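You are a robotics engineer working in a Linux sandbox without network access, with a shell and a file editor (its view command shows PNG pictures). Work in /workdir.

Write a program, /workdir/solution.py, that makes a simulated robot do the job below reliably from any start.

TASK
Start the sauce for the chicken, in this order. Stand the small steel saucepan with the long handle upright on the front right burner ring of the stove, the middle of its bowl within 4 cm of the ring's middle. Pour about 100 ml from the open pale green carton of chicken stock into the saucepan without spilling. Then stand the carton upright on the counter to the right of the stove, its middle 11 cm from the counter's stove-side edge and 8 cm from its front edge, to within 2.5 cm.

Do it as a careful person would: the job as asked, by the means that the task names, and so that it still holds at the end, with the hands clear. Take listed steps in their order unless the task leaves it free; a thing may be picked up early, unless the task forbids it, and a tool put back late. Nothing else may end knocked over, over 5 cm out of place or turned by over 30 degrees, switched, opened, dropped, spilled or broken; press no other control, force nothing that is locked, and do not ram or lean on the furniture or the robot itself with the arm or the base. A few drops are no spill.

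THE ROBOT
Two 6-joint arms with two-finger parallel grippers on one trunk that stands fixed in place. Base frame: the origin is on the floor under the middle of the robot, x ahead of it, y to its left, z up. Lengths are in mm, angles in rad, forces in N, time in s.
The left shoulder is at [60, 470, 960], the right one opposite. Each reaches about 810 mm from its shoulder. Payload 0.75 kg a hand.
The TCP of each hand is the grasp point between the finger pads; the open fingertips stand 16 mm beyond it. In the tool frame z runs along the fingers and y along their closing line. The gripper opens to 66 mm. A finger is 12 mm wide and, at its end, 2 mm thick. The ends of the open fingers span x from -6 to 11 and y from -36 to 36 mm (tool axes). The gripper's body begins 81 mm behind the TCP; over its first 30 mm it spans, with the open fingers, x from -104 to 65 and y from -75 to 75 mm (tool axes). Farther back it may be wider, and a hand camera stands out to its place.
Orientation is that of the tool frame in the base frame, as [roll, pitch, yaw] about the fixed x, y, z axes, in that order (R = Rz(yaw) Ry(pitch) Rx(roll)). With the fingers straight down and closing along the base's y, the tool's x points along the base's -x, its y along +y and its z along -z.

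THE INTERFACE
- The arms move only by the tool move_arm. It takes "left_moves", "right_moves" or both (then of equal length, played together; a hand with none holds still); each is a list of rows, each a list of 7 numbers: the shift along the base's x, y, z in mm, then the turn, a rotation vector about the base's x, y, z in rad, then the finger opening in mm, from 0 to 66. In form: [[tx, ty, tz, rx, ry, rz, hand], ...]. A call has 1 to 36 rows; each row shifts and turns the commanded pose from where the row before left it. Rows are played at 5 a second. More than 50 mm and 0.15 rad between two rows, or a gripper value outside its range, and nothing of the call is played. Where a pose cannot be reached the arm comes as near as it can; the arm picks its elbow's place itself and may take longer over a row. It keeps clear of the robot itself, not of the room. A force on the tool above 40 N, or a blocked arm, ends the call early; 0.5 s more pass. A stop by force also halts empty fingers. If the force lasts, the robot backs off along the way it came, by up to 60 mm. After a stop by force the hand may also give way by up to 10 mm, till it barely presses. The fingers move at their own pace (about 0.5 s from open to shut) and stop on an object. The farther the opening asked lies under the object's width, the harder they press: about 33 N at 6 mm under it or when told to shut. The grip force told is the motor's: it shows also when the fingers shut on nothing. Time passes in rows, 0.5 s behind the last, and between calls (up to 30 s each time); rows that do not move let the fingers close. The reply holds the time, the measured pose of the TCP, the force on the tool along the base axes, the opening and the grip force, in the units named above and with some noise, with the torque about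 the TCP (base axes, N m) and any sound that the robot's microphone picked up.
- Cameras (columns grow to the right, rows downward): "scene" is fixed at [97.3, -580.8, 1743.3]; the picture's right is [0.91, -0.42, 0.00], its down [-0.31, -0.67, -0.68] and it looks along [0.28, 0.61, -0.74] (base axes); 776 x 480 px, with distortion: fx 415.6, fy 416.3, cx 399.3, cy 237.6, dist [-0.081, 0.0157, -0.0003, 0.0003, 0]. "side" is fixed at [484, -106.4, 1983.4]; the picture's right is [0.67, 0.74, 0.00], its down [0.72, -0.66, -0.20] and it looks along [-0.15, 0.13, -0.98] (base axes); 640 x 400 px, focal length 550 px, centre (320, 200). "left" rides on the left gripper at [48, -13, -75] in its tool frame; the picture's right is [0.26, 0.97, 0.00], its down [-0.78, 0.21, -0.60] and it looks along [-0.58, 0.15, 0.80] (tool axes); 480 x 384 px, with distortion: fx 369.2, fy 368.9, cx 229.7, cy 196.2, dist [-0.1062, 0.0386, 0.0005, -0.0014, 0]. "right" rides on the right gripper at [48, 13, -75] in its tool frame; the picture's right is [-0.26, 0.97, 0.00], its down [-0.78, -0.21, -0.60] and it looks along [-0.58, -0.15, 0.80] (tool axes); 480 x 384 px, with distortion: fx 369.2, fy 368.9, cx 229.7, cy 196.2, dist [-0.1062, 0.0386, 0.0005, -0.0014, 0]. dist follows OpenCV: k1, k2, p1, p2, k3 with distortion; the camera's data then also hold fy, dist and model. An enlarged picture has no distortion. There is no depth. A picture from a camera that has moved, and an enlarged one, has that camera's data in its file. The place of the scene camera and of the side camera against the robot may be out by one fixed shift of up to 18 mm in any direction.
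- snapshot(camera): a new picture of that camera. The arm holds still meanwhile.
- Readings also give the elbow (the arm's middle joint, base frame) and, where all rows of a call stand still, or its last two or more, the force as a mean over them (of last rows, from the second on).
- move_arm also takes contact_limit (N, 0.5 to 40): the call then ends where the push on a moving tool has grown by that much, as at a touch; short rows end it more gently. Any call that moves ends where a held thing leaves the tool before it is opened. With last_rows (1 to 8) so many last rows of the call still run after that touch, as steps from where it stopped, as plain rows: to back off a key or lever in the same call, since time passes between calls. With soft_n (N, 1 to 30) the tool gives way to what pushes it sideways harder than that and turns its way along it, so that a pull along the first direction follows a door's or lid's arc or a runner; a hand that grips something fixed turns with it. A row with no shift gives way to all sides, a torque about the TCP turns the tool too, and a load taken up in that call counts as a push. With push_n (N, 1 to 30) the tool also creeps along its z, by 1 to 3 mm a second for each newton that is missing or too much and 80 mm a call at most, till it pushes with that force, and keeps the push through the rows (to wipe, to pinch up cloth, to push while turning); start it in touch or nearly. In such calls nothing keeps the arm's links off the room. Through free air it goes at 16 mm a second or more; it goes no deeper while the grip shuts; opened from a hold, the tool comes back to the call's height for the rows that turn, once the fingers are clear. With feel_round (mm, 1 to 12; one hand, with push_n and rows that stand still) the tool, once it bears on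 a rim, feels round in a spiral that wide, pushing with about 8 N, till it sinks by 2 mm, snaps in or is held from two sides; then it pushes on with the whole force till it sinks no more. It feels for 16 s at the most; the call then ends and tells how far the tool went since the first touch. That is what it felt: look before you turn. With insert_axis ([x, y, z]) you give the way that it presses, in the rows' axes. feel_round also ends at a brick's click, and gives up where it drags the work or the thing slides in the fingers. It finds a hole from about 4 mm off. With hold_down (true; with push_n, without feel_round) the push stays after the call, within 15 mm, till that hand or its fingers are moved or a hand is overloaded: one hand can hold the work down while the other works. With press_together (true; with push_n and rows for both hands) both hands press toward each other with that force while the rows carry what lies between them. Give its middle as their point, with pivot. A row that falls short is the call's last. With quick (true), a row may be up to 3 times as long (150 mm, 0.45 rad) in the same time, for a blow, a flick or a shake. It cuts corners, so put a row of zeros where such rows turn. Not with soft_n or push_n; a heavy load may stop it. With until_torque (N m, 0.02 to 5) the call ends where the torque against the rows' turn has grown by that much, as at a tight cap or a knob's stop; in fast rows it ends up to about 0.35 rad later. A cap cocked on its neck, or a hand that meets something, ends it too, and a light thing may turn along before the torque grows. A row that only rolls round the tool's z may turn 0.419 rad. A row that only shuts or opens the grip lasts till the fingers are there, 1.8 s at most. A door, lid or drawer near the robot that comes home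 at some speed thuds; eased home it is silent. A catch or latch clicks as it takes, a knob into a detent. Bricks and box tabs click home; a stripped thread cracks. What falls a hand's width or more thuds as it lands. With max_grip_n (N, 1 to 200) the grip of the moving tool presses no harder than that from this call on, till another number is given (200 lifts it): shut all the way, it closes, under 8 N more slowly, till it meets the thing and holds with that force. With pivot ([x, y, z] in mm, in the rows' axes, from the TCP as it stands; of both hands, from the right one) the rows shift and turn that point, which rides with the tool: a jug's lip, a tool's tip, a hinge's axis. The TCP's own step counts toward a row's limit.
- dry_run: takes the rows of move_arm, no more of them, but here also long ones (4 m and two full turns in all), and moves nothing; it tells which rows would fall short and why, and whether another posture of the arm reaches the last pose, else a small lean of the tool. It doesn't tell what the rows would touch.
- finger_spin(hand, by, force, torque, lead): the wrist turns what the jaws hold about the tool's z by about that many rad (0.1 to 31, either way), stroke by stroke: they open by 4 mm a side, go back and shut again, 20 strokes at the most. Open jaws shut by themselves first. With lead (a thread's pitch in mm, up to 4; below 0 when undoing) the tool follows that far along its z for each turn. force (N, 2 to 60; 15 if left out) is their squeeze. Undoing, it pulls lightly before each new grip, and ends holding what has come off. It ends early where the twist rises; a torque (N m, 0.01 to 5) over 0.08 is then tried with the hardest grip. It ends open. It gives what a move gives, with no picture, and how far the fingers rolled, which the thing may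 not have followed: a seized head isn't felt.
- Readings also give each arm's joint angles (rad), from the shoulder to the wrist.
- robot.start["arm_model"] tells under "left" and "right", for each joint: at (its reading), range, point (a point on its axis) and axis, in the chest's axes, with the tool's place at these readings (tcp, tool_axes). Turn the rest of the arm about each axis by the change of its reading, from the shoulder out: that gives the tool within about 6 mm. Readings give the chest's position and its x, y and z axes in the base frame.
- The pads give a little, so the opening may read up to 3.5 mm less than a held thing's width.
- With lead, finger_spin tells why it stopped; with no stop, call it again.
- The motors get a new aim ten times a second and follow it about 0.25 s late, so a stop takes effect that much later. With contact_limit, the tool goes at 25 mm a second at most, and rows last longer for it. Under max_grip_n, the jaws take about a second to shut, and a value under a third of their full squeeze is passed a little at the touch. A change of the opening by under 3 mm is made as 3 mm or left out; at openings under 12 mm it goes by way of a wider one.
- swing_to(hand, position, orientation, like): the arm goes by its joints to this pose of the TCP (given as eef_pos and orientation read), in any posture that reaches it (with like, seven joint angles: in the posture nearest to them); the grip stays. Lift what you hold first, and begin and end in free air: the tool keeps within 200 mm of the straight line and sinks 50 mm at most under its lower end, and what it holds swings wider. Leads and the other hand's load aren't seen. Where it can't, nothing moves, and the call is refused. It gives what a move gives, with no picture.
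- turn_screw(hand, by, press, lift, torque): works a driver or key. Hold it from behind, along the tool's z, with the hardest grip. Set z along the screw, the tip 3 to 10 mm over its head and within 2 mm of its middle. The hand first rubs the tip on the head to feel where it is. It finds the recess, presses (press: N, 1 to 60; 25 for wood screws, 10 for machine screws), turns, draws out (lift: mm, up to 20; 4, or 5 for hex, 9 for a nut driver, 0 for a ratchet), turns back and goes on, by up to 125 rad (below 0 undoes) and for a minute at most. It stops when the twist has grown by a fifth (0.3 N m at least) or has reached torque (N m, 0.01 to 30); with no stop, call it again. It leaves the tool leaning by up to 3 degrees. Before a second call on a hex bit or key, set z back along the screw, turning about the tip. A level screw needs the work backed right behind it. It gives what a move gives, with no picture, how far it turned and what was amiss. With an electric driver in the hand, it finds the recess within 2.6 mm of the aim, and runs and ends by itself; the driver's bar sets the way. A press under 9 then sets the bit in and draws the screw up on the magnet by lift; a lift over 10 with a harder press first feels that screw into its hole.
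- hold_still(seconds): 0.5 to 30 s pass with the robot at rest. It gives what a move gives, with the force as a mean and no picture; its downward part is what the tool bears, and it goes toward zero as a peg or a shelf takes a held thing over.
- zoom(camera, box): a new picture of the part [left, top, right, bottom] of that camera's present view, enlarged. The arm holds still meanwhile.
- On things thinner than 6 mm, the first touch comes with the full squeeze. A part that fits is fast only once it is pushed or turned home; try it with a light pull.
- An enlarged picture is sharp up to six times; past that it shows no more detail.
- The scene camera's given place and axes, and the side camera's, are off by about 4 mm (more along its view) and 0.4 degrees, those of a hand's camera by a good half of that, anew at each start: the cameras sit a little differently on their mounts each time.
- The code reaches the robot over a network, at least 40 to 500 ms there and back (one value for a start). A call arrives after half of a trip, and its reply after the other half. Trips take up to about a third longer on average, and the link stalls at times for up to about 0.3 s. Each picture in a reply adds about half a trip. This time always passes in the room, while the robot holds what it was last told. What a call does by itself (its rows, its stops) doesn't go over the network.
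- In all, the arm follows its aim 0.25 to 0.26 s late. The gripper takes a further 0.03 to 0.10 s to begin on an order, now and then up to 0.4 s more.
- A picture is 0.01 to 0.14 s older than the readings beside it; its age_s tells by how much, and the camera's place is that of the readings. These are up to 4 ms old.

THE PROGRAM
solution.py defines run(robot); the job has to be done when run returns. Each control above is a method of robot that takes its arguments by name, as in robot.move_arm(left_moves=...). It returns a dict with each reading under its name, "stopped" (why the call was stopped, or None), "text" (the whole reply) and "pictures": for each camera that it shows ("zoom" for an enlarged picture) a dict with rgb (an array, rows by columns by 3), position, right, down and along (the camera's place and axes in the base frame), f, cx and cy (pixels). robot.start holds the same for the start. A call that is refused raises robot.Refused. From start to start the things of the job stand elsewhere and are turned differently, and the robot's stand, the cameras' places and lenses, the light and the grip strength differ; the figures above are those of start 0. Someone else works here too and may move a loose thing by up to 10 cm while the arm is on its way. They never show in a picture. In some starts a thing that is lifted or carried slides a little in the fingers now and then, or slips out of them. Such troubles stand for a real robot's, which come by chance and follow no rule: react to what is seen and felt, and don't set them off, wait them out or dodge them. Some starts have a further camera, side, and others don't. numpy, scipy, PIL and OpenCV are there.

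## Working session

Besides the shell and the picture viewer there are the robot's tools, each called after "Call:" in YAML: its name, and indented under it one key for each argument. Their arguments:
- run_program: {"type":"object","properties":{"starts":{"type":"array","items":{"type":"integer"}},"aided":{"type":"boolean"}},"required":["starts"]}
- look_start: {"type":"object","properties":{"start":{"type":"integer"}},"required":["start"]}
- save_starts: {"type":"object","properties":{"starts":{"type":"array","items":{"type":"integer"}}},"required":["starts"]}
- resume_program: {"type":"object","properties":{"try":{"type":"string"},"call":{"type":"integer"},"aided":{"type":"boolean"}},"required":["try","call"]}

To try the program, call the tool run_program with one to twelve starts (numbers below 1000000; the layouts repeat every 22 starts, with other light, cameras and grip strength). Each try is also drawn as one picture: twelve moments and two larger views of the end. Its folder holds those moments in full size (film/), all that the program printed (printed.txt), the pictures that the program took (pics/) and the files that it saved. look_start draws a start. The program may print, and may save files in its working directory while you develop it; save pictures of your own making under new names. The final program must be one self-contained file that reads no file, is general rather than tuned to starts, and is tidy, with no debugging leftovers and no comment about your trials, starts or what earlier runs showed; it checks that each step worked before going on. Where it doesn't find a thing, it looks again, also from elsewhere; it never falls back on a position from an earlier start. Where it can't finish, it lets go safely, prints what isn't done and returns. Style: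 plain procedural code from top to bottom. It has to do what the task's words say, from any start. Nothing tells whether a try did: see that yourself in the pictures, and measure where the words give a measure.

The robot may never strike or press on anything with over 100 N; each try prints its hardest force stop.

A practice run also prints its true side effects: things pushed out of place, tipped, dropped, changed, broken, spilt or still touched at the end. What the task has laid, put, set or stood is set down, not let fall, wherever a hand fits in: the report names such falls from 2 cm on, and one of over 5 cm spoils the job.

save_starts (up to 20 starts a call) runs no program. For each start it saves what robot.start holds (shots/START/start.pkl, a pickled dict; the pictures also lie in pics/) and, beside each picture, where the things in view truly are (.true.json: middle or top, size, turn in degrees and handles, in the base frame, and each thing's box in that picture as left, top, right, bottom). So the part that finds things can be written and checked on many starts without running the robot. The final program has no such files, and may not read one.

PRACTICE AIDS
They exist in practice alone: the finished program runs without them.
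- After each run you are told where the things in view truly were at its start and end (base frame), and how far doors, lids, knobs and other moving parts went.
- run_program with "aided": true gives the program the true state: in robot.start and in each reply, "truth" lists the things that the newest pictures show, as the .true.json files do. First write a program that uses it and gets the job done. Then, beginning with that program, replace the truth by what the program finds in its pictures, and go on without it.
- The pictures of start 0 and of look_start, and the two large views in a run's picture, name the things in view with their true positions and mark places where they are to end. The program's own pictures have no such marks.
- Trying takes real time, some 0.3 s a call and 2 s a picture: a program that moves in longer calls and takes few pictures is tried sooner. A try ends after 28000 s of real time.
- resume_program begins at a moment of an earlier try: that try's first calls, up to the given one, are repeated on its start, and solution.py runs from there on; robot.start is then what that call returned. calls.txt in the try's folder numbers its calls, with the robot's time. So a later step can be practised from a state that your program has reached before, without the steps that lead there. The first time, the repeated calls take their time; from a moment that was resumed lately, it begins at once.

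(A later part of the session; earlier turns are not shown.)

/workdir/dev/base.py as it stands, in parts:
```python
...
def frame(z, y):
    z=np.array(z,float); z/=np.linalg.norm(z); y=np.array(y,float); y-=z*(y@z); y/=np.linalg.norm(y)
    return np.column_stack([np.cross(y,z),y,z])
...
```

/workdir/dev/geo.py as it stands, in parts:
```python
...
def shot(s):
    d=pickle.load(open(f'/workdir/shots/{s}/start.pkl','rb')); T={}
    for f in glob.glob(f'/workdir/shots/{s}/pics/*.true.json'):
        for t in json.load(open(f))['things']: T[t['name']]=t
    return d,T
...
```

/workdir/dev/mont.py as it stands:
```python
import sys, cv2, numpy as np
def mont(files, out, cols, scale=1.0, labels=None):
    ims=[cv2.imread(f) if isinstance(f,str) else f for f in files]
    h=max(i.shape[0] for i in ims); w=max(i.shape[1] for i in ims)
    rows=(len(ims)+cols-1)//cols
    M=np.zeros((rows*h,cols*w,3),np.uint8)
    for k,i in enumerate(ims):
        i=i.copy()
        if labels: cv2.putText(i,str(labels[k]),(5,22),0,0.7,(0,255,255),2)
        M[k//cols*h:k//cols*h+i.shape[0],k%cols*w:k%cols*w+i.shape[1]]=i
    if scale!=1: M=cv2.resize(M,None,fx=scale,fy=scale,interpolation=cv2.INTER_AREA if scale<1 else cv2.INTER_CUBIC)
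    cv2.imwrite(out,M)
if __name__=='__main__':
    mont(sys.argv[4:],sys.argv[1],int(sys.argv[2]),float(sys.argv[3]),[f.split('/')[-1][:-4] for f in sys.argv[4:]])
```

View /workdir/dev/m1.png

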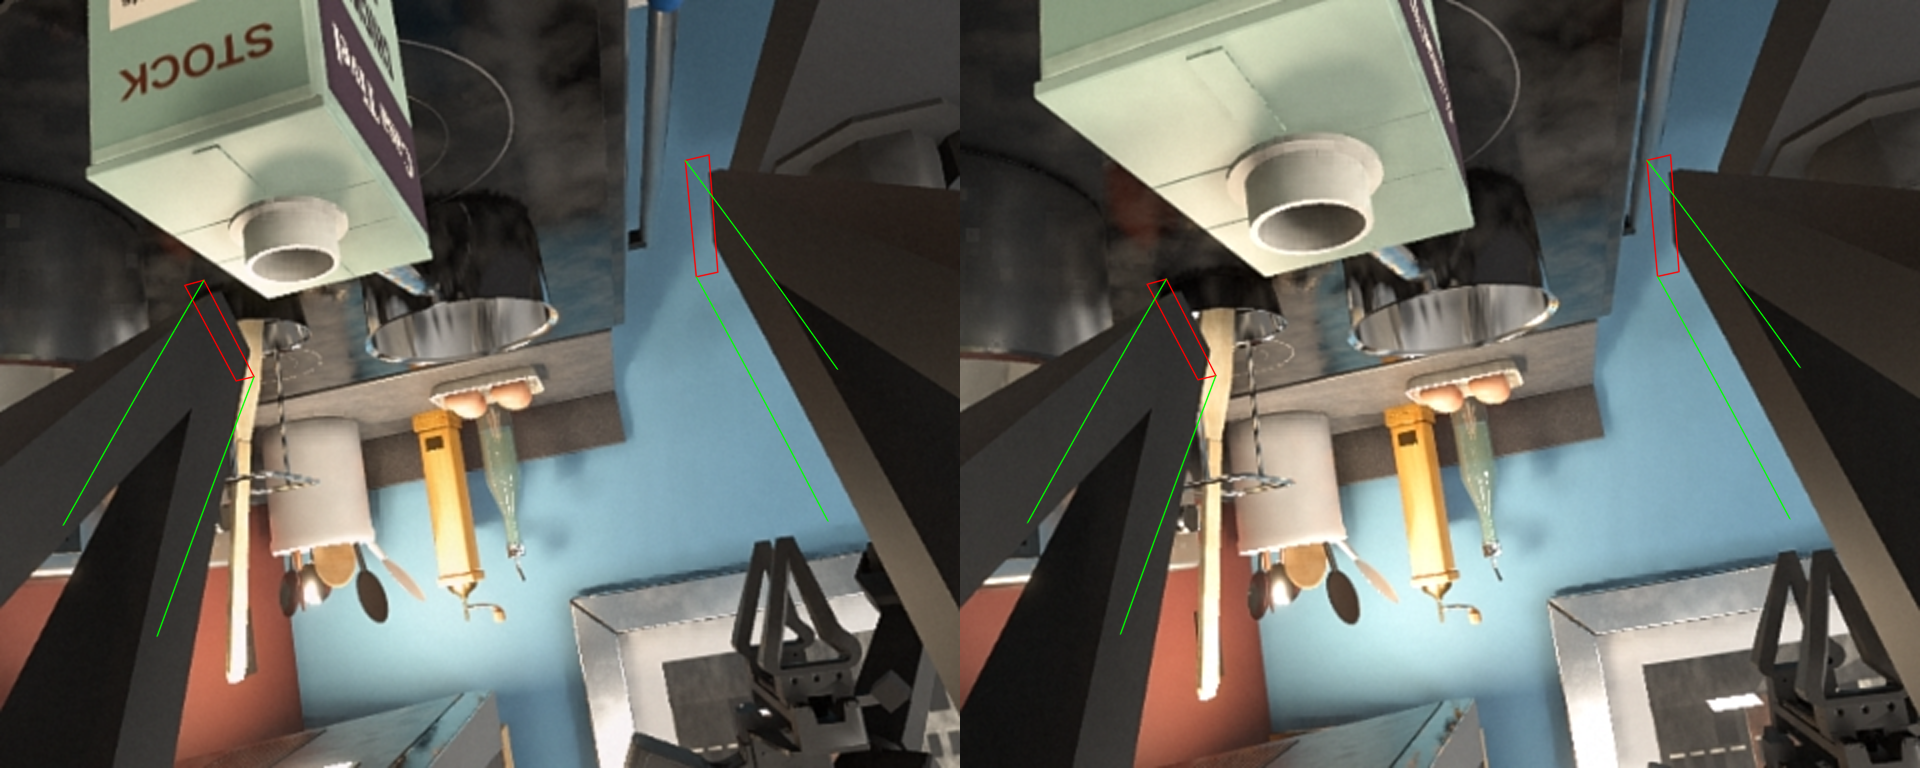

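```bash
cd /workdir; cat > dev/vis.py <<'E'
import numpy as np, cv2
from scipy.optimize import least_squares
from scipy.ndimage import gaussian_filter1d
from scipy.spatial.transform import Rotation as Rot
def unit(v):
    v=np.asarray(v,float); return v/np.linalg.norm(v,axis=-1,keepdims=True)
def rot(v): return Rot.from_rotvec(v).as_matrix()
def Rz(a): return rot([0,0,a])
def axes(c):
    u,s,vt=np.linalg.svd(np.column_stack([c['right'],c['down'],c['along']])); return u@vt
def lens(c,Q):
    z=np.maximum(Q[...,2],5); x=np.clip(Q[...,0]/z,-1.5,1.5); y=np.clip(Q[...,1]/z,-1.5,1.5)
    if 'dist' in c:
        k1,k2,p1,p2,k3=c['dist']; r2=x*x+y*y; k=1+r2*(k1+r2*(k2+r2*k3))
        x,y=x*k+2*p1*x*y+p2*(r2+2*x*x), y*k+p1*(r2+2*y*y)+2*p2*x*y
    return np.stack([c['cx']-.5+c['f']*x,c['cy']-.5+c.get('fy',c['f'])*y],-1)
def sample(img,uv):
    uv=np.asarray(uv,np.float32); flat=uv.reshape(-1,2); n=len(flat); pad=-n%1024
    m=np.vstack([flat,np.zeros((pad,2),np.float32)]).reshape(-1,1024,2)
    out=cv2.remap(img,m,None,cv2.INTER_LINEAR,borderMode=cv2.BORDER_CONSTANT)
    return out.reshape(-1,*img.shape[2:])[:n].reshape(*uv.shape[:-1],*img.shape[2:])
def line(a,b,n):
    a,b=np.array(a,float),np.array(b,float); return a+np.linspace(.04,.96,n)[:,None]*(b-a)
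def circle(c,r,n,t0=0,t1=2*np.pi):
    t=np.linspace(t0,t1,n,endpoint=False); return np.asarray(c,float)+np.c_[r*np.cos(t),r*np.sin(t),0*t]
def trace(img,free,uv,reach,ridge=False):
    n=unit(np.gradient(uv,axis=0))@[[0,1],[-1,0]]; s=np.arange(-reach-3,reach+3.1,.5)
    q=uv[:,None]+s[:,None]*n[:,None]
    prof=sample(img,q); ok=sample(free,q)>.99
    if ridge:
        g=prof.mean(-1); e=np.clip(g[:,6:-6]-np.maximum(g[:,:-12],g[:,12:]),0,None)
    else:
        e=np.linalg.norm(prof[:,8:-4]-prof[:,4:-8],axis=-1)
    e=e*(ok[:,:-12]&ok[:,12:]); s=s[6:-6]
    e=np.sqrt(e)
    i=((e+2*gaussian_filter1d(e,2,axis=0,mode='nearest'))*np.exp(-.25*(s/reach)**2)).argmax(1)
    k=np.arange(len(i)); i=np.clip(i,1,len(s)-2)
    a,b,c=e[k,i-1],e[k,i],e[k,i+1]; sub=np.clip(.5*(c-a)/np.maximum(2*b-a-c,1e-3),-1,1)
    seen=ok[:,len(ok[0])//2]
    return uv+n*(s[i]+.5*sub)[:,None],n,np.clip(b*b/12-.3,0,1)*seen,seen
def fit_curves(c,free,curves,to_cam,x,prior,reaches,ridge=False):
    img=cv2.GaussianBlur(c['rgb'].astype(np.float32),(0,0),.8)
    for reach in reaches:
        cs=curves(x)
        u,n,w,seen=map(np.concatenate,zip(*[trace(img,free,lens(c,to_cam(x,P)),reach,ridge) for P in cs]))
        P=np.vstack(cs)
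        gap=lambda x:((lens(c,to_cam(x,P))-u)*n).sum(1)
        for scale in (reach/2,reach/4,reach/4):
            k=w/np.sqrt(1+(gap(x)/max(scale,.6))**2)/max(1,reach/4)
            o=least_squares(lambda x:np.r_[.5*k*gap(x),prior(x)],x,x_scale='jac',max_nfev=4); x=o.x
    good=(np.abs(gap(x))<1.5)&(w>.3)
    return x,good.sum(),good.sum()/max(seen.sum(),1),np.linalg.pinv(o.jac.T@o.jac),(P,u,good)
E
cat > dev/t1.py <<'E'
import sys; sys.path.insert(0,'/workdir/dev')
from geo import pickle,save
from vis import *
from mont import mont
np.set_printoptions(precision=2, suppress=True, linewidth=200)
L=pickle.load(open('runs/004_start0/log.pkl','rb'))
P=[x for t,x in L if t=='pic']
ims=[]
for X in [P[1],P[2],P[3],P[4],P[9]]:
    c=X['pic']; A=axes(c); tcp=np.array(X['r']['right_eef_pos'])
    free=np.ones(c['rgb'].shape[:2],np.float32)
    cv2.fillPoly(free,[np.array([(0,225),(108,140),(135,185),(85,384),(0,384)]),np.array([(353,82),(480,95),(480,340),(355,125)])],0)
    def to_cam(x,Q):
        Q=Q.copy(); sp=Q[:,2]>0.5
        r=np.hypot(Q[sp,0],Q[sp,1]); Q[sp,:2]*=(np.where(r>12.5,x[8],x[9])/r)[:,None]; Q[sp,2]=x[7]
        W=Q@Rz(x[3]).T+x[:3]
        return ((W-tcp)@rot(x[4:7])+tcp-c['position'])@A
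    def curves(x):
        eye=((c['position']-tcp)@rot(x[4:7]).T+tcp-x[:3])@Rz(x[3])
        cor=[(45,29),(-45,29),(-45,-29),(45,-29)]; vis=[eye[1]>29,eye[0]<-45,eye[1]<-29,eye[0]>45]; out=[]
        for i in range(4):
            out.append(line((*cor[i],0),(*cor[(i+1)%4],0),24))
            if vis[i] or vis[i-1]: out.append(line((*cor[i],-5),(*cor[i],-162),40))
        return out+[circle((0,0,15),13.5,24),circle((0,0,15),11.5,24)]
    x0=np.array([462,-131,1076,np.pi/2,0,0,0,15,13.5,11.5]); sg=np.array([10,10,10,.01,.05,.05,.05,3,1,1])
    x,n,fr,cov,(Q,u,good)=fit_curves(c,free,curves,to_cam,x0,lambda x:(x-x0)/sg,(25,16,10,6,3,2))
    print(X['tag'],x[:3],np.degrees(x[3:7]),x[7:],n,round(fr,2),np.degrees(np.sqrt(np.diag(cov))[4:7]))
    im=cv2.resize(c['rgb'],None,fx=1.5,fy=1.5)
    for p,g in zip(lens(c,to_cam(x,Q)),good): cv2.circle(im,tuple(np.int32((p+.5)*1.5-.5)),1,(255,0,0) if g else (0,0,255),-1)
    ims.append(im[:330,:450,::-1] if X is not P[9] else im[230:560,270:,::-1])
mont(ims,'dev/m1.png',3,1)
E
python3 dev/t1.py
```

```text
c0 [ 455.19 -134.18 1075.84] [89.98  1.8  -0.37 -0.21] [14.05 13.74 12.55] 138 0.75 [0.33 0.34 0.73]
c1 [ 457.32 -135.12 1076.73] [90.02  2.17 -0.69 -0.68] [11.91 11.35 10.86] 143 0.91 [0.26 0.34 0.63]
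c2 [ 457.87 -139.62 1075.9 ] [90.03 -0.27 -0.32 -0.41] [17.73 13.69 12.88] 70 0.65 [0.82 0.45 0.77]
c3 [ 459.98 -136.99 1075.42] [90.08  0.17 -1.34 -2.01] [17.88 14.34 12.82] 70 0.72 [0.59 0.42 0.77]
r2 [ 456.74 -142.34 1078.23] [90.16  1.49  2.62 -2.94] [17.6  11.49 11.11] 147 0.8 [0.21 1.06 0.68]
```

View /workdir/dev/m1.png

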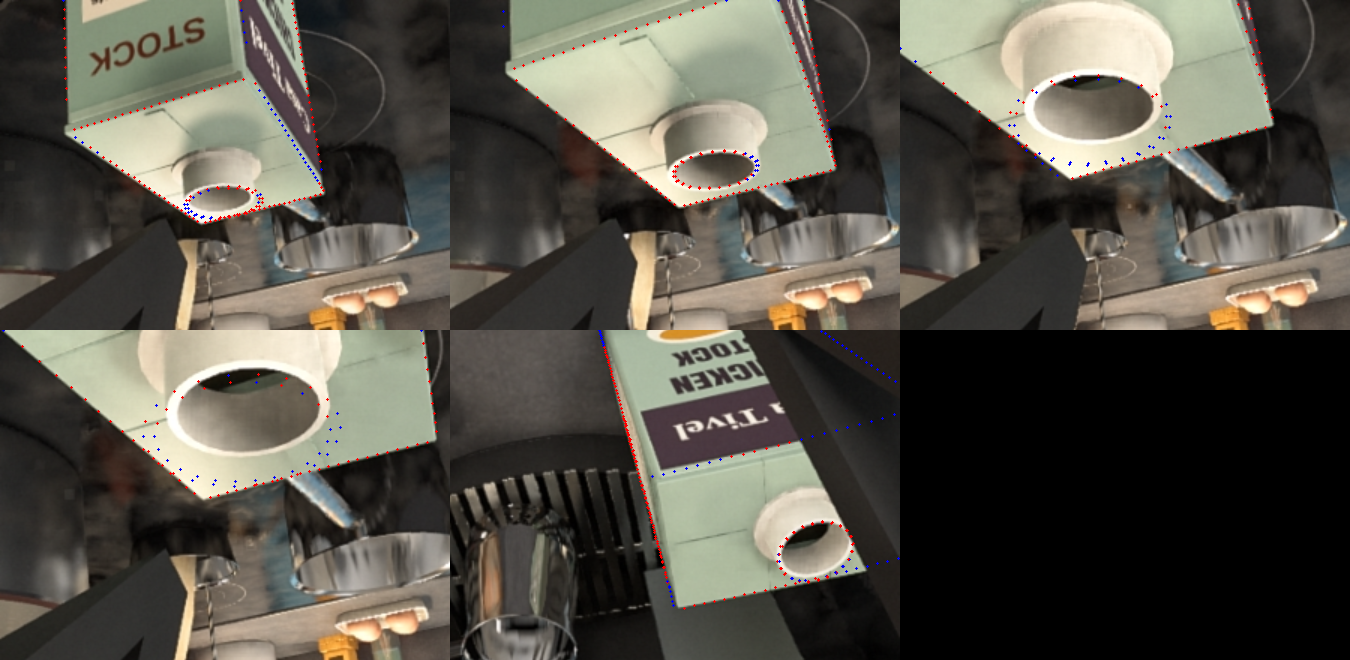

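```bash
cd /workdir; mkdir -p src; cat > src/p1_core.py <<'E'
"""Saucepan onto the front right ring, 100 ml of stock into it, carton onto the counter.

Lengths are in mm, angles in rad. Poses are 4 x 4 matrices in the robot's base frame.
"""
import itertools

import cv2
import numpy as np
from scipy.ndimage import gaussian_filter1d
from scipy.optimize import least_squares
from scipy.spatial.transform import Rotation

DEG = np.pi / 180
X, Y, Z = np.eye(3)

# The arm: link lengths, and the joint ranges from the shoulder to the wrist.
SHOULDER = {"left": np.array([60., 470., 960.]), "right": np.array([60., -470., 960.])}
UPPER_ARM, FOREARM, HAND, ELBOW_BEND = 305.9, 300., 200., 0.196
JOINT_LOW = np.array([-3.05, -1.81, 0.30, -3.05, -1.83, -3.05])
JOINT_HIGH = np.array([3.05, 1.22, 3.10, 3.05, 2.19, 3.05])
OPEN = 66.

# Balls (x, y, z, radius) that cover the hand, in its tool frame.
FINGER_BALLS = np.array([(2, s * y, z, r) for s in (-1, 1)
                         for y, z, r in ((35, 9, 7), (42, -25, 13), (52, -60, 20))])
PALM_BALLS = np.array([(0, -55, -98, 21), (0, 55, -98, 21), (0, -28, -110, 27), (0, 28, -110, 27),
                       (50, -13, -85, 16), (50, 13, -85, 16), (-80, 0, -108, 30),
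                       (-45, 0, -125, 22), (0, 0, -155, 40), (0, 0, -205, 48)])

# The saucepan: origin under the middle of its bowl, x along the handle.
PAN_RADIUS, PAN_HEIGHT, HANDLE_END, HANDLE_RADIUS = 77., 85., 243., 8.5
HANDLE_GRIP = 125.

# The carton: origin under its middle, x along its wide faces, which the fingers hold.
CARTON_HALF, CARTON_HEIGHT = np.array([45., 29.]), 165.
SPOUT_TOP, SPOUT_RADIUS = 177., 11.

# The stove: origin in the middle of the front right ring, x to the back, y to the left.
WORKTOP = 912.
RINGS = ((0, 0, 103.5), (0, 0, 62), (0, 367, 83.5), (0, 367, 49.5), (262, 386, 73.5),
         (262, 386, 43.5))

# Room to keep clear of, round the stove: middle x, y, half sizes x, y, rounding, low, high.
WORKTOP_BLOCK = np.array([(200, 0, 375, 2000, 0, -900, 0)])
KEEP_OUT = np.array([
    (400, 180, 310, 390, 0, 388, 900),      # microwave
    (60, 30, 0, 0, 30, 440, 900),           # its handle
    (400, -340, 321, 130, 0, 0, 325),       # espresso machine
    (77, -356, 0, 0, 67, 185, 337),         # its head
    (42, -366, 0, 12, 34, 0, 130),          # its jug
    (100, -349, 0, 10, 108, 0, 45),         # its tray
    (267, -10, 0, 40, 105, 0, 150),         # back right ring
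    (200, 195, 0, 0, 60, 0, 390),           # utensil rest
    (0, -950, 260, 520, 0, 0, 45),          # things on the right counter
    (300, -950, 270, 460, 0, 0, 260),
    (300, 900, 380, 300, 0, 0, 70),         # things on the left counter
    (400, 900, 300, 300, 0, 0, 400)])

state = {}


class Trouble(Exception):
    """The job cannot be carried on."""


# ---------------------------------------------------------------- geometry

def unit(v):
    v = np.asarray(v, float)
    return v / np.maximum(np.linalg.norm(v, axis=-1, keepdims=True), 1e-9)


def wrap(angle):
    return (angle + np.pi) % (2 * np.pi) - np.pi


def pose(place=(0, 0, 0), turn=(0, 0, 0)):
    """The pose with this origin and this rotation vector."""
    result = np.eye(4)
    result[:3, :3] = cv2.Rodrigues(np.array(turn, float))[0]
    result[:3, 3] = place
    return result


def turn(vector):
    return pose(turn=vector)


def standing(x, y, yaw, z=WORKTOP):
    return pose((x, y, z), Z * yaw)


def yaw_of(where):
    return np.arctan2(where[1, 0], where[0, 0])


def apply(where, points):
    return np.asarray(points, float) @ where[:3, :3].T + where[:3, 3]


def step_between(a, b):
    """Shift and rotation vector, along the base axes, that lead from pose a to pose b."""
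    return b[:3, 3] - a[:3, 3], Rotation.from_matrix(b[:3, :3] @ a[:3, :3].T).as_rotvec()


def stepped(where, shift, spin):
    return pose(where[:3, 3] + shift, spin) @ pose(-where[:3, 3]) @ where


def line_of_poses(a, b, mm=25., rad=0.1):
    """Evenly spaced poses after a, up to b."""
    shift, spin = step_between(a, b)
    n = int(np.ceil(max(np.linalg.norm(shift) / mm, np.linalg.norm(spin) / rad, 1e-3)))
    return [stepped(a, shift * k / n, spin * k / n) for k in range(1, n + 1)]


def through(poses, mm=25., rad=0.1):
    return [p for a, b in zip(poses, poses[1:]) for p in line_of_poses(a, b, mm, rad)]


# ---------------------------------------------------------------- reach and clearance

def tool_pose(hand, q):
    return (pose(SHOULDER[hand], Z * q[0]) @ turn(Y * (q[1] + ELBOW_BEND))
            @ pose(Z * UPPER_ARM, Y * (q[2] - ELBOW_BEND)) @ pose(Z * FOREARM, Z * q[3])
            @ turn(Y * q[4]) @ pose(Z * HAND, Z * q[5]))


def joints_for(hand, tool, near=None):
    """Joint angles for a tool pose, on the wrist's branch nearest to `near`; None out of reach."""
    wrist = tool[:3, 3] - HAND * tool[:3, 2] - SHOULDER[hand]
    d = np.linalg.norm(wrist)
    if not 130 < d < UPPER_ARM + FOREARM - 2:
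        return None
    heading, lean = np.arctan2(wrist[1], wrist[0]), np.arccos(wrist[2] / d)
    upper = lean - np.arccos((UPPER_ARM ** 2 + d * d - FOREARM ** 2) / (2 * UPPER_ARM * d))
    fore = lean + np.arccos((FOREARM ** 2 + d * d - UPPER_ARM ** 2) / (2 * FOREARM * d))
    m = (turn(Z * heading) @ turn(Y * fore))[:3, :3].T @ tool[:3, :3]
    q = np.array([heading, upper - ELBOW_BEND, fore - upper + ELBOW_BEND,
                  np.arctan2(m[1, 2], m[0, 2]), np.arccos(np.clip(m[2, 2], -1, 1)),
                  np.arctan2(m[2, 1], -m[2, 0])])
    if near is not None:
        flipped = q * [1, 1, 1, 1, -1, 1] + [0, 0, 0, np.pi, 0, np.pi]
        q = near + min(wrap(q - near), wrap(flipped - near), key=lambda v: v @ v)
    return q if (q > JOINT_LOW).all() and (q < JOINT_HIGH).all() else None


def joints_along(hand, path, q=None):
    """Joint angles along a path; None if it leaves the reach or whirls the wrist round."""
    result = []
    for tool in path:
        after = joints_for(hand, tool, q)
        if after is None or (q is not None and np.abs(after - q).max() > 0.6):
            return None
        result.append(after)
        q = after
    return np.array(result)


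def ease(qs):
    """How far (rad) postures stay from the joints' ends, the full stretch and a straight wrist."""
    return min((qs - JOINT_LOW).min(), (JOINT_HIGH - qs).min(), np.abs(qs[:, 4]).min())


def placed_balls(where, balls):
    return np.column_stack([apply(where, balls[:, :3]), balls[:, 3]])


def arm_balls(hand, q, fingers=True):
    tool = tool_pose(hand, q)
    elbow = apply(pose(SHOULDER[hand], Z * q[0]) @ turn(Y * (q[1] + ELBOW_BEND)), Z * UPPER_ARM)
    forearm = np.linspace(apply(tool, -Z * HAND), elbow, 6)[1:]
    balls = np.vstack([PALM_BALLS, FINGER_BALLS]) if fingers else PALM_BALLS
    return np.vstack([placed_balls(tool, balls), np.column_stack([forearm, np.full(5, 42)])])


def handle_height(along):
    return 85. + (along - 182.) * 0.13


def handle_balls():
    return np.array([(r, 0, handle_height(r), 10) for r in np.linspace(90, HANDLE_END - 5, 8)])


def pan_balls():
    bowl = [(42 * np.cos(a), 42 * np.sin(a), 42, 36) for a in np.arange(8) * np.pi / 4]
    return np.vstack([bowl, handle_balls()])


def carton_balls():
    body = [(x, y, z, 14) for x in (-34, 0, 34) for y in (-18, 18) for z in np.linspace(11, 154, 6)]
    return np.array(body + [(0, 0, SPOUT_TOP - 10, 15)])


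def pan_blocks(pan):
    handle = [(x, 0, 0, 0, 12, z - 12, z + 10) for x, _, z, _ in handle_balls()]
    return pan, np.array([(0, 0, 0, 0, PAN_RADIUS, 0, PAN_HEIGHT)] + handle)


def carton_blocks(carton):
    return carton, np.array([(0, 0, *CARTON_HALF, 0, 0, CARTON_HEIGHT),
                             (0, 0, 0, 0, 14, 0, SPOUT_TOP)])


def room_blocks(worktop=True):
    return state["stove"], np.vstack([KEEP_OUT, WORKTOP_BLOCK]) if worktop else KEEP_OUT


def robot_blocks():
    """The trunk's top, and the foot of each arm."""
    feet = [(x, y, 0, 0, 85, 800, 1000) for x, y, _ in SHOULDER.values()]
    return np.eye(4), np.array(feet + [(-100, 0, 290, 650, 0, 0, 845)])


def clearance(balls, obstacles):
    """The least gap between balls and obstacles, each of which is a pose and its blocks."""
    least = np.inf
    for where, blocks in obstacles:
        p = apply(np.linalg.inv(where), balls[:, :3])[:, None]
        d = np.abs(p[..., :2] - blocks[:, :2]) - blocks[:, 2:4]
        flat = np.linalg.norm(np.maximum(d, 0), axis=-1) + np.minimum(d.max(-1), 0) - blocks[:, 4]
        high = np.maximum(blocks[:, 5] - p[..., 2], p[..., 2] - blocks[:, 6])
        gap = (np.hypot(np.maximum(flat, 0), np.maximum(high, 0))
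               + np.minimum(np.maximum(flat, high), 0))
        least = min(least, (gap - balls[:, 3:]).min())
    return least


def arm_clearance(hand, qs, obstacles, fingers=True):
    return clearance(np.vstack([arm_balls(hand, q, fingers) for q in qs]), obstacles)


def load_clearance(places, balls, obstacles):
    return clearance(np.vstack([placed_balls(p, balls) for p in places]), obstacles)


E
cat > src/p2_motion.py <<'E'
# ---------------------------------------------------------------- moving

def tool_now(hand):
    reading = state["reading"]
    spin = Rotation.from_euler("xyz", reading[hand + "_orientation"]).as_rotvec()
    return pose(reading[hand + "_eef_pos"], spin)


def joints_now(hand):
    q = np.delete(np.array(state["reading"][hand + "_joint angles"], float), 2)
    return q * [-1, 1, 1, -1, 1, -1] if hand == "left" else q


def opening_now(hand):
    return state["reading"][hand + "_gripper_width"]


def play(hand, steps, **options):
    """Play (shift, turn) steps; False if the robot stopped before their end."""
    rows = [[*map(float, shift), *map(float, spin), state["grip"][hand]] for shift, spin in steps]
    for first in range(0, len(rows), 36):
        moves = {hand + "_moves": rows[first:first + 36]}
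        state["reading"] = state["robot"].move_arm(**moves, **options)
        if state["reading"]["stopped"]:
            return False
    return True


def rest(hand, rows=1, **options):
    return play(hand, [(np.zeros(3), np.zeros(3))] * rows, **options)


def move(hand, poses, mm=25., rad=0.1, **options):
    """Go in straight lines through the poses; False if the robot stopped on the way."""
    path = [tool_now(hand)]
    path += through(path + list(poses), mm, rad)
    return play(hand, [step_between(a, b) for a, b in zip(path, path[1:])], **options)


def settle(hand, tool, within=1.5, tries=3):
    """Take out what the soft joints lag behind a pose."""
    for _ in range(tries):
        shift, spin = step_between(tool_now(hand), tool)
        miss = np.linalg.norm(shift)
        if (miss < within and np.linalg.norm(spin) < 0.008) or miss > 30:
            break
        spin *= min(1, 0.1 / max(np.linalg.norm(spin), 1e-6))
        play(hand, [(0.7 * shift, 0.7 * spin), (np.zeros(3), np.zeros(3))])


def set_grip(hand, opening, **options):
    state["grip"][hand] = float(opening)
    rest(hand, 3, **options)
    return opening_now(hand)


def surroundings():
    things = [blocks(state[name]) for name, blocks in (("pan", pan_blocks), ("carton", carton_blocks))
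              if state.get(name) is not None]
    return [room_blocks(), robot_blocks()] + things


def home_joints(heading=0., roll=0.):
    return np.array([heading, -0.85, 2.0, 0., 1.9, roll])


def travel(hand, goal):
    """Take the empty hand to the posture `goal` through free air, drawing back first if need be."""
    start, obstacles = joints_now(hand), surroundings()
    risen = [joints_for(hand, pose(Z * 60) @ tool_pose(hand, q), q) for q in (start, goal)]
    leaving = [[]] + [[q] for q in (risen[0], home_joints(start[0], start[5])) if q is not None]
    coming = [[]] + [[q] for q in (risen[1], home_joints(goal[0], goal[5])) if q is not None]
    best = None
    for first, last in itertools.product(leaving, coming):
        stops = [start] + first + last + [goal]
        qs = np.vstack([np.linspace(a, b, int(np.abs(b - a).max() / 0.06) + 2)[1:]
                        for a, b in zip(stops, stops[1:])])
        gaps = np.array([clearance(arm_balls(hand, q), obstacles) for q in qs])
        merit = min(gaps.min(), 40) - 0.05 * np.maximum(40 - gaps, 0).sum() - 0.05 * len(qs)
        if best is None or merit > best[0]:
            best = merit, qs, gaps
    _, qs, gaps = best
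    if gaps.min() < min(0, gaps[0] - 3):
        raise Trouble(f"there is no free way for the {hand} hand")
    if not move(hand, [tool_pose(hand, q) for q in qs[::-2][::-1]], mm=48., rad=0.14):
        raise Trouble(f"the {hand} hand met something on its way")
    settle(hand, tool_pose(hand, goal), within=6., tries=1)


E
cat > src/p4_plan.py <<'E'
# ---------------------------------------------------------------- choosing grips and ways

def handle_grip(pitch, roll, flip):
    """The tool's pose in the pan's frame, leaning towards the bowl and round the handle."""
    return (pose((HANDLE_GRIP, 0, handle_height(HANDLE_GRIP)), X * roll)
            @ turn(Y * (np.pi + pitch)) @ turn(Z * flip))


def pan_way(pan, place, yaw, lead):
    """Poses of the lifted pan on its way; with lead 1 it turns first, with -1 last."""
    start = yaw_of(pan)
    way = []
    for s in np.linspace(0, 1, 17):
        turned, moved = np.clip([s + lead * min(s, 1 - s), s - lead * min(s, 1 - s)], 0, 1)
        x, y = pan[:2, 3] + moved * (place - pan[:2, 3])
        way.append(standing(x, y, start + turned * (yaw - start), WORKTOP + 25))
    return way


def plan_pan_move(pan, place, yaws, hands=("left", "right"), grips=None):
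    """The easiest hand, grip and way that take the pan to `place` with its handle at one of `yaws`."""
    others = [robot_blocks(), carton_blocks(state["carton"])]
    start, ways = yaw_of(pan), []
    for (yaw, cost), lead in itertools.product(yaws, (0, 1, -1)):
        for end in start + (yaw - start) % (2 * np.pi) - np.array([0, 2 * np.pi]):
            way = pan_way(pan, place, end, lead)
            gap = load_clearance(way, pan_balls(), others + [room_blocks(False)])
            if abs(end - start) < 4.2 and gap > 12:
                ways.append((cost + 0.1 * abs(end - start) + max(0, 45 - gap) / 30, way))
    if grips is None:
        grips = [(handle_grip(pitch * DEG, roll * DEG, flip), (abs(pitch) + 1.5 * abs(roll)) / 60 + flip / 8)
                 for pitch, roll, flip in itertools.product((0, 15, 30, 45, 55, -15, -30),
                                                            (0, -15, 15, -30, 30), (0, np.pi))]
    options = [(way_cost + grip_cost, hand, grip, way) for hand in hands for grip, grip_cost in grips
               if joints_for(hand, pose(Z * 55) @ pan @ grip) is not None for way_cost, way in ways]
    best = (np.inf, None)
    for cost, hand, grip, way in sorted(options, key=lambda option: option[0]):
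        if cost >= best[0]:
            break
        if joints_for(hand, pose(Z * 20) @ way[-1] @ grip) is None:
            continue
        path = [pose(Z * 55) @ pan, pan] + way + [pose(-Z * 25) @ way[-1], pose(Z * 20) @ way[-1]]
        qs = joints_along(hand, [p @ grip for p in path])
        if qs is None:
            continue
        gap = arm_clearance(hand, qs, others + [room_blocks()])
        cost += 8 * max(0, 0.25 - ease(qs)) + max(0, 35 - gap) / 15
        if gap > 10 and cost < best[0]:
            best = cost, (hand, grip, way)
    return best


E
cat > dev/t2.py <<'E'
import sys,time; sys.path.insert(0,'/workdir/dev')
from geo import shot
exec(''.join(open(f'/workdir/src/{n}.py').read() for n in ('p1_core','p2_motion','p4_plan')))
np.set_printoptions(precision=2, suppress=True, linewidth=200)
def truth_state(T):
    B=T['front right burner']['top']; p=T['small saucepan']; c=T['stock carton']; y=p['yaw']*DEG
    state.update(stove=standing(B[0],B[1],0),pan=standing(p['centre'][0]-83*np.cos(y),p['centre'][1]-83*np.sin(y),y),carton=standing(*c['centre'][:2],c['yaw']*DEG+np.pi))
if __name__=='__main__':
  for s in range(22):
    d,T=shot(s); truth_state(T); state['reading']=d
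    if s==0:
        for h in ('left','right'): print(step_between(tool_now(h),tool_pose(h,joints_now(h))), joints_for(h,tool_now(h))-joints_now(h), tool_pose(h,home_joints())[:3,3])
    t=time.time(); out=[]
    for yaws in ([(a*DEG,0) for a in (75,90)],[(a*DEG,0) for a in (90,110,130,150,170,185)]):
        cost,pl=plan_pan_move(state['pan'],state['stove'][:2,3],yaws)
        if pl is None: out.append('none'); continue
        h,g,w=pl; out.append(f"{cost:.2f} {h} z={g[:3,2]} x={g[0,0]:.0f} end={yaw_of(w[-1])/DEG:.0f}")
    print(s,state['stove'][:2,3],state['pan'][:2,3].round(),round(yaw_of(state['pan'])/DEG),out,round(time.time()-t,1))
E
python3 dev/t2.py
```

```text
(array([0.36, 0.36, 0.24]), array([-0.,  0., -0.])) [-0.  0. -0.  0.  0. -0.] [ 166.02  470.   1126.16]
(array([-0.06, -0.26, -0.18]), array([-0.,  0.,  0.])) [ 0. -0.  0.  0. -0.  0.] [ 166.02 -470.   1126.16]
0 [510. 100.] [487. 264.] -87 ['1.95 left z=[ 0.26  0.   -0.97] x=1 end=90', '0.53 left z=[ 0.    0.26 -0.97] x=-1 end=-175'] 0.2
1 [610.   0.] [509. 187.] -91 ['none', '1.83 right z=[-0.82  0.15 -0.55] x=1 end=-175'] 0.1
2 [510. 100.] [495. 303.] 87 ['0.01 left z=[ 0.  0. -1.] x=-1 end=90', '0.01 left z=[ 0.  0. -1.] x=-1 end=90'] 0.1
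3 [ 510. -100.] [461. 104.] 93 ['0.76 left z=[-0.71  0.   -0.71] x=-1 end=90', '0.53 left z=[-0.5   0.   -0.87] x=-1 end=110'] 0.1
4 [510. 100.] [466. 349.] 92 ['0.00 left z=[ 0.  0. -1.] x=-1 end=90', '0.00 left z=[ 0.  0. -1.] x=-1 end=90'] 0.1
5 [ 510. -100.] [475.  32.] 85 ['0.76 left z=[-0.71  0.   -0.71] x=-1 end=90', '0.54 left z=[-0.5   0.   -0.87] x=-1 end=110'] 0.1
6 [510. 100.] [421. 247.] -88 ['0.71 left z=[ 0.  0. -1.] x=1 end=90', '0.15 left z=[ 0.  0. -1.] x=-1 end=-175'] 0.1
7 [510. 100.] [492. 268.] -94 ['1.55 left z=[-0.26  0.25 -0.93] x=1 end=90', '0.52 left z=[ 0.    0.26 -0.97] x=-1 end=-175'] 0.2
8 [560. 150.] [563. 265.] 95 ['0.26 left z=[-0.26  0.   -0.97] x=-1 end=90', '0.03 left z=[ 0.  0. -1.] x=-1 end=110'] 0.2
9 [510.  50.] [469. 275.] -86 ['1.80 left z=[ 0.26 -0.25 -0.93] x=1 end=90', '0.48 left z=[ 0.  0. -1.] x=-1 end=170'] 0.2
10 [ 460. -350.] [444. -87.] -93 ['0.70 right z=[ 0.  0. -1.] x=1 end=90', '0.54 right z=[ 0.  0. -1.] x=1 end=-175'] 0.2
11 [510. 100.] [472. 240.] 90 ['0.00 left z=[ 0.  0. -1.] x=-1 end=90', '0.00 left z=[ 0.  0. -1.] x=-1 end=90'] 0.1
12 [510. 100.] [439. 292.] 94 ['0.01 left z=[ 0.  0. -1.] x=-1 end=90', '0.01 left z=[ 0.  0. -1.] x=-1 end=90'] 0.1
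13 [560. -50.] [524. 197.] -91 ['none', '2.04 right z=[-0.71  0.35 -0.61] x=1 end=-175'] 0.1
14 [560. -50.] [484. 227.] -94 ['none', '1.14 left z=[-0.26  0.48 -0.84] x=-1 end=-175'] 0.1
15 [ 560. -150.] [549. -16.] 85 ['1.51 left z=[-0.71 -0.35 -0.61] x=-1 end=90', '0.96 left z=[-0.82  0.   -0.57] x=-1 end=110'] 0.1
16 [510. 100.] [537. 333.] 176 ['0.75 left z=[ 0.  0. -1.] x=1 end=90', '0.46 left z=[-0.26  0.   -0.97] x=-1 end=-175'] 0.3
17 [560.  50.] [558. 214.] 95 ['0.51 left z=[-0.5   0.   -0.87] x=-1 end=90', '0.28 left z=[-0.26  0.   -0.97] x=-1 end=110'] 0.2
18 [560. 150.] [482. 250.] 89 ['0.25 left z=[-0.26  0.   -0.97] x=-1 end=90', '0.04 left z=[ 0.  0. -1.] x=-1 end=110'] 0.2
19 [510. 100.] [521. 320.] -86 ['1.95 left z=[ 0.26  0.   -0.97] x=1 end=90', '0.53 left z=[ 0.    0.26 -0.97] x=-1 end=-175'] 0.2
20 [510. 100.] [416. 233.] 89 ['0.00 left z=[ 0.  0. -1.] x=-1 end=90', '0.00 left z=[ 0.  0. -1.] x=-1 end=90'] 0.1
21 [510. 100.] [410. 249.] 88 ['0.00 left z=[ 0.  0. -1.] x=-1 end=90', '0.00 left z=[ 0.  0. -1.] x=-1 end=90'] 0.1
```

```bash
cd /workdir; cat >> src/p4_plan.py <<'E'
def carton_grip(pitch, along, height):
    """The tool's pose in the carton's frame: pointing along it and down, its camera on top."""
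    return pose((along, 0, height), Y * (np.pi / 2 + pitch)) @ turn(Z * np.pi)


def pouring_grip():
    return carton_grip(25 * DEG, -10, 108)


def tilted_carton(pan, heading, side, tilt):
    """The carton's pose at a tilt to one side; from 55 degrees on its lip is over the pan."""
    angles = np.array([0, 25, 45, 55, 65, 80]) * DEG
    back = np.interp(tilt, angles, [125, 85, 38, 27, 25, 25])
    height = np.interp(tilt, angles, [212, 212, 192, 168, 150, 138])
    return (standing(*pan[:2, 3], heading) @ pose((0, side * back, height), X * side * tilt)
            @ pose((0, side * SPOUT_RADIUS, -SPOUT_TOP)))


def plan_pour(pan, grip):
    """Headings and sides from which the carton can pour, with their costs, the easiest first."""
    obstacles = [room_blocks(), robot_blocks(), pan_blocks(pan)]
    options = []
    for heading, side in itertools.product(np.arange(-60, 125, 5) * DEG, (1, -1)):
        places = [tilted_carton(pan, heading, side, tilt * DEG) for tilt in range(0, 106, 7)]
        qs = joints_along("right", [p @ grip for p in places])
        if qs is None:
            continue
        gap = min(arm_clearance("right", qs, obstacles),
                  load_clearance(places, carton_balls(), obstacles) + 8)
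        if gap > 8:
            options.append((8 * max(0, 0.3 - ease(qs)) + max(0, 30 - gap) / 8, heading, side))
    return sorted(options)


E
cat > dev/t3.py <<'E'
import sys; sys.path.insert(0,'/workdir/dev')
from t2 import *
for B in [(510,100),(560,150),(610,0),(510,-100),(460,-350)]:
    state['stove']=standing(*B,0)
    for psi in (90,130,185):
        o=plan_pour(standing(*B,psi*DEG),pouring_grip())
        print(B,psi,round(np.arctan2(B[1]+470,B[0]-60)/DEG),' '.join(f'{round(h/DEG)}/{s}:{c:.1f}' for c,h,s in o[:14]))
pan=standing(510,100,1.5)
for t in range(0,106,10):
    c=tilted_carton(pan,.5,-1,t*DEG); print(t,round(load_clearance([c],carton_balls(),[pan_blocks(pan)])),round(clearance(placed_balls(c@pouring_grip(),np.vstack([PALM_BALLS,FINGER_BALLS])),[pan_blocks(pan)])),c[2,3].round(),end=' | ')
E
python3 dev/t3.py
```

```text
(510, 100) 90 52 
(510, 100) 130 52 
(510, 100) 185 52 
(560, 150) 90 51 
(560, 150) 130 51 
(560, 150) 185 51 
(610, 0) 90 41 
(610, 0) 130 41 
(610, 0) 185 41 
(510, -100) 90 39 
(510, -100) 130 39 
(510, -100) 185 39 
(460, -350) 90 17 
(460, -350) 130 17 
(460, -350) 185 17 
0 27 54 947.0 | 10 34 50 952.0 | 20 38 48 961.0 | 30 37 43 971.0 | 40 30 34 980.0 | 50 26 17 987.0 | 60 18 -2 992.0 | 70 20 -11 1008.0 | 80 23 -9 1030.0 | 90 32 -1 1061.0 | 100 36 8 1092.0 | 
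```

```bash
cd /workdir; sed -i 's/carton_grip(25 \* DEG, -10, 108)/carton_grip(22 * DEG, -10, 100)/; s/\[212, 212, 192, 168, 150, 138\]/[212, 212, 198, 182, 168, 156]/' src/p4_plan.py; python3 dev/t3.py
```

```text
(510, 100) 90 52 
(510, 100) 130 52 
(510, 100) 185 52 
(560, 150) 90 51 
(560, 150) 130 51 
(560, 150) 185 51 
(610, 0) 90 41 
(610, 0) 130 41 
(610, 0) 185 41 
(510, -100) 90 39 
(510, -100) 130 39 
(510, -100) 185 39 
(460, -350) 90 17 
(460, -350) 130 17 
(460, -350) 185 17 
0 27 47 947.0 | 10 34 44 952.0 | 20 38 42 961.0 | 30 38 39 973.0 | 40 33 30 985.0 | 50 31 20 997.0 | 60 32 9 1008.0 | 70 36 5 1026.0 | 80 41 8 1048.0 | 90 50 19 1079.0 | 100 54 29 1110.0 | 
```

```bash
cd /workdir; sed -i 's/carton_grip(22 \* DEG, -10, 100)/carton_grip(18 * DEG, -12, 102)/; s/\[212, 212, 198, 182, 168, 156\]/[212, 212, 200, 186, 174, 160]/' src/p4_plan.py; python3 dev/t3.py
```

```text
(510, 100) 90 52 35/-1:3.6 70/1:3.8 65/1:3.9 30/-1:4.2 75/1:4.4
(510, 100) 130 52 35/-1:3.6 70/1:3.8 30/-1:4.2 75/1:4.4
(510, 100) 185 52 35/-1:3.6 30/-1:4.2
(560, 150) 90 51 
(560, 150) 130 51 
(560, 150) 185 51 
(610, 0) 90 41 25/-1:3.7 55/1:3.8 60/1:3.9 20/-1:4.0 65/1:4.5 15/-1:4.6
(610, 0) 130 41 25/-1:3.7 20/-1:4.0 15/-1:4.6
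(610, 0) 185 41 25/-1:3.7 20/-1:4.0 15/-1:4.6
(510, -100) 90 39 15/-1:2.3 65/1:2.3 10/-1:2.4 70/1:2.5 60/1:2.7 20/-1:2.9 5/-1:2.9 75/1:3.0 0/-1:3.2 55/1:3.3 80/1:3.3 -5/-1:3.6 85/1:3.7 -10/-1:3.9
(510, -100) 130 39 15/-1:2.3 10/-1:2.4 70/1:2.5 20/-1:2.9 5/-1:2.9 75/1:3.0 0/-1:3.2 80/1:3.3 -5/-1:3.6 85/1:3.7 -10/-1:3.9 90/1:4.0 -15/-1:4.2 95/1:4.3
(510, -100) 185 39 10/1:2.3 0/1:2.3 15/1:2.3 15/-1:2.3 5/1:2.3 10/-1:2.4 20/1:2.7 20/-1:2.9 5/-1:2.9 0/-1:3.2 -5/-1:3.6 -5/1:4.1 -10/-1:4.3 25/-1:4.3
(460, -350) 90 17 35/-1:2.3 45/1:2.3 -25/-1:2.3 50/1:2.3 -10/-1:2.3 -20/-1:2.3 55/1:2.3 -15/-1:2.3 60/1:2.3 30/-1:2.4 -30/-1:2.4 65/1:2.5 -35/-1:2.5 70/1:2.6
(460, -350) 130 17 35/-1:2.3 -40/1:2.3 -25/-1:2.3 -45/1:2.3 -10/-1:2.3 -20/-1:2.3 -15/-1:2.3 30/-1:2.4 -30/-1:2.4 -35/-1:2.5 70/1:2.6 -40/-1:2.6 75/1:2.6 -45/-1:2.7
(460, -350) 185 17 -35/1:2.3 35/-1:2.3 -25/1:2.3 -40/1:2.3 -5/1:2.3 0/1:2.3 -45/1:2.3 -10/1:2.3 -30/1:2.3 -20/1:2.3 -15/1:2.3 30/-1:2.4 -10/-1:2.7 -50/1:2.7
0 27 49 947.0 | 10 34 46 952.0 | 20 38 44 961.0 | 30 38 39 973.0 | 40 34 31 986.0 | 50 33 22 1000.0 | 60 37 14 1013.0 | 70 41 11 1031.0 | 80 45 13 1052.0 | 90 54 24 1083.0 | 100 58 35 1114.0 | 
```

```bash
cd /workdir; cat > dev/t3b.py <<'E'
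import sys; sys.path.insert(0,'/workdir/dev')
from t2 import *
for B,h in [((510,100),35),((510,100),25),((510,100),70),((510,100),80)]:
    state['stove']=standing(*B,0); pan=standing(*B,90*DEG); side=-1 if h<50 else 1
    print(B,h)
    for t in (0,25,50,75,100):
        c=tilted_carton(pan,h*DEG,side,t*DEG); T=c@pouring_grip(); w=apply(T,-200*Z)
        print('  ',t,w.round(),round(np.linalg.norm(w-SHOULDER['right'])),joints_for('right',T),round(load_clearance([c],carton_balls(),[room_blocks()])))
E
python3 dev/t3b.py
```

```text
(510, 100) 35
   0 [ 422. -127. 1111.] 521 [ 0.76  0.55  1.27 -1.11  0.16 -1.99] 32
   25 [ 402.  -98. 1117.] 529 [ 0.83  0.57  1.22 -1.33  0.35 -2.18] 28
   50 [ 373.  -57. 1105.] 538 [ 0.92  0.63  1.15 -1.53  0.54 -2.39] 31
   75 [ 368.  -49. 1084.] 536 [ 0.94  0.66  1.17 -1.78  0.65 -2.57] 19
   100 [ 365.  -46. 1085.] 537 [ 0.95  0.67  1.16 -1.96  0.71 -2.85] 21
(510, 100) 25
   0 [ 384. -109. 1111.] 508 [ 0.84  0.5   1.35 -1.43  0.39 -1.6 ] 32
   25 [ 369.  -77. 1117.] 524 [ 0.9   0.55  1.25 -1.4   0.59 -2.04] 32
   50 [ 348.  -30. 1105.] 545 [ 0.99  0.66  1.1  -1.48  0.78 -2.4 ] 34
   75 [ 344.  -22. 1084.] 544 [ 1.01  0.7   1.1  -1.66  0.87 -2.66] 21
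   100 [ 342.  -18. 1085.] 547 [ 1.01  0.7   1.08 -1.81  0.92 -2.99] 24
(510, 100) 70
   0 [ 313.  -44. 1111.] 518 [1.04 0.54 1.28 1.23 0.19 1.86] 32
   25 [ 346.  -56. 1117.] 527 [0.97 0.56 1.22 1.35 0.39 2.15] 45
   50 [ 394.  -73. 1105.] 539 [0.87 0.63 1.15 1.52 0.58 2.39] 67
   75 [ 403.  -76. 1084.] 537 [0.85 0.66 1.16 1.76 0.68 2.58] 101
   100 [ 407.  -78. 1085.] 538 [0.85 0.67 1.15 1.94 0.74 2.87] 143
(510, 100) 80
   0 [ 341.  -76. 1111.] 507 [0.95 0.5  1.35 1.43 0.43 1.58] 32
   25 [ 376.  -82. 1117.] 525 [0.89 0.55 1.24 1.4  0.63 2.03] 45
   50 [ 426.  -91. 1105.] 547 [0.8  0.67 1.09 1.47 0.82 2.4 ] 67
   75 [ 435.  -92. 1084.] 547 [0.79 0.7  1.09 1.64 0.91 2.67] 101
   100 [ 439.  -93. 1085.] 549 [0.78 0.71 1.07 1.79 0.95 3.01] 143
```

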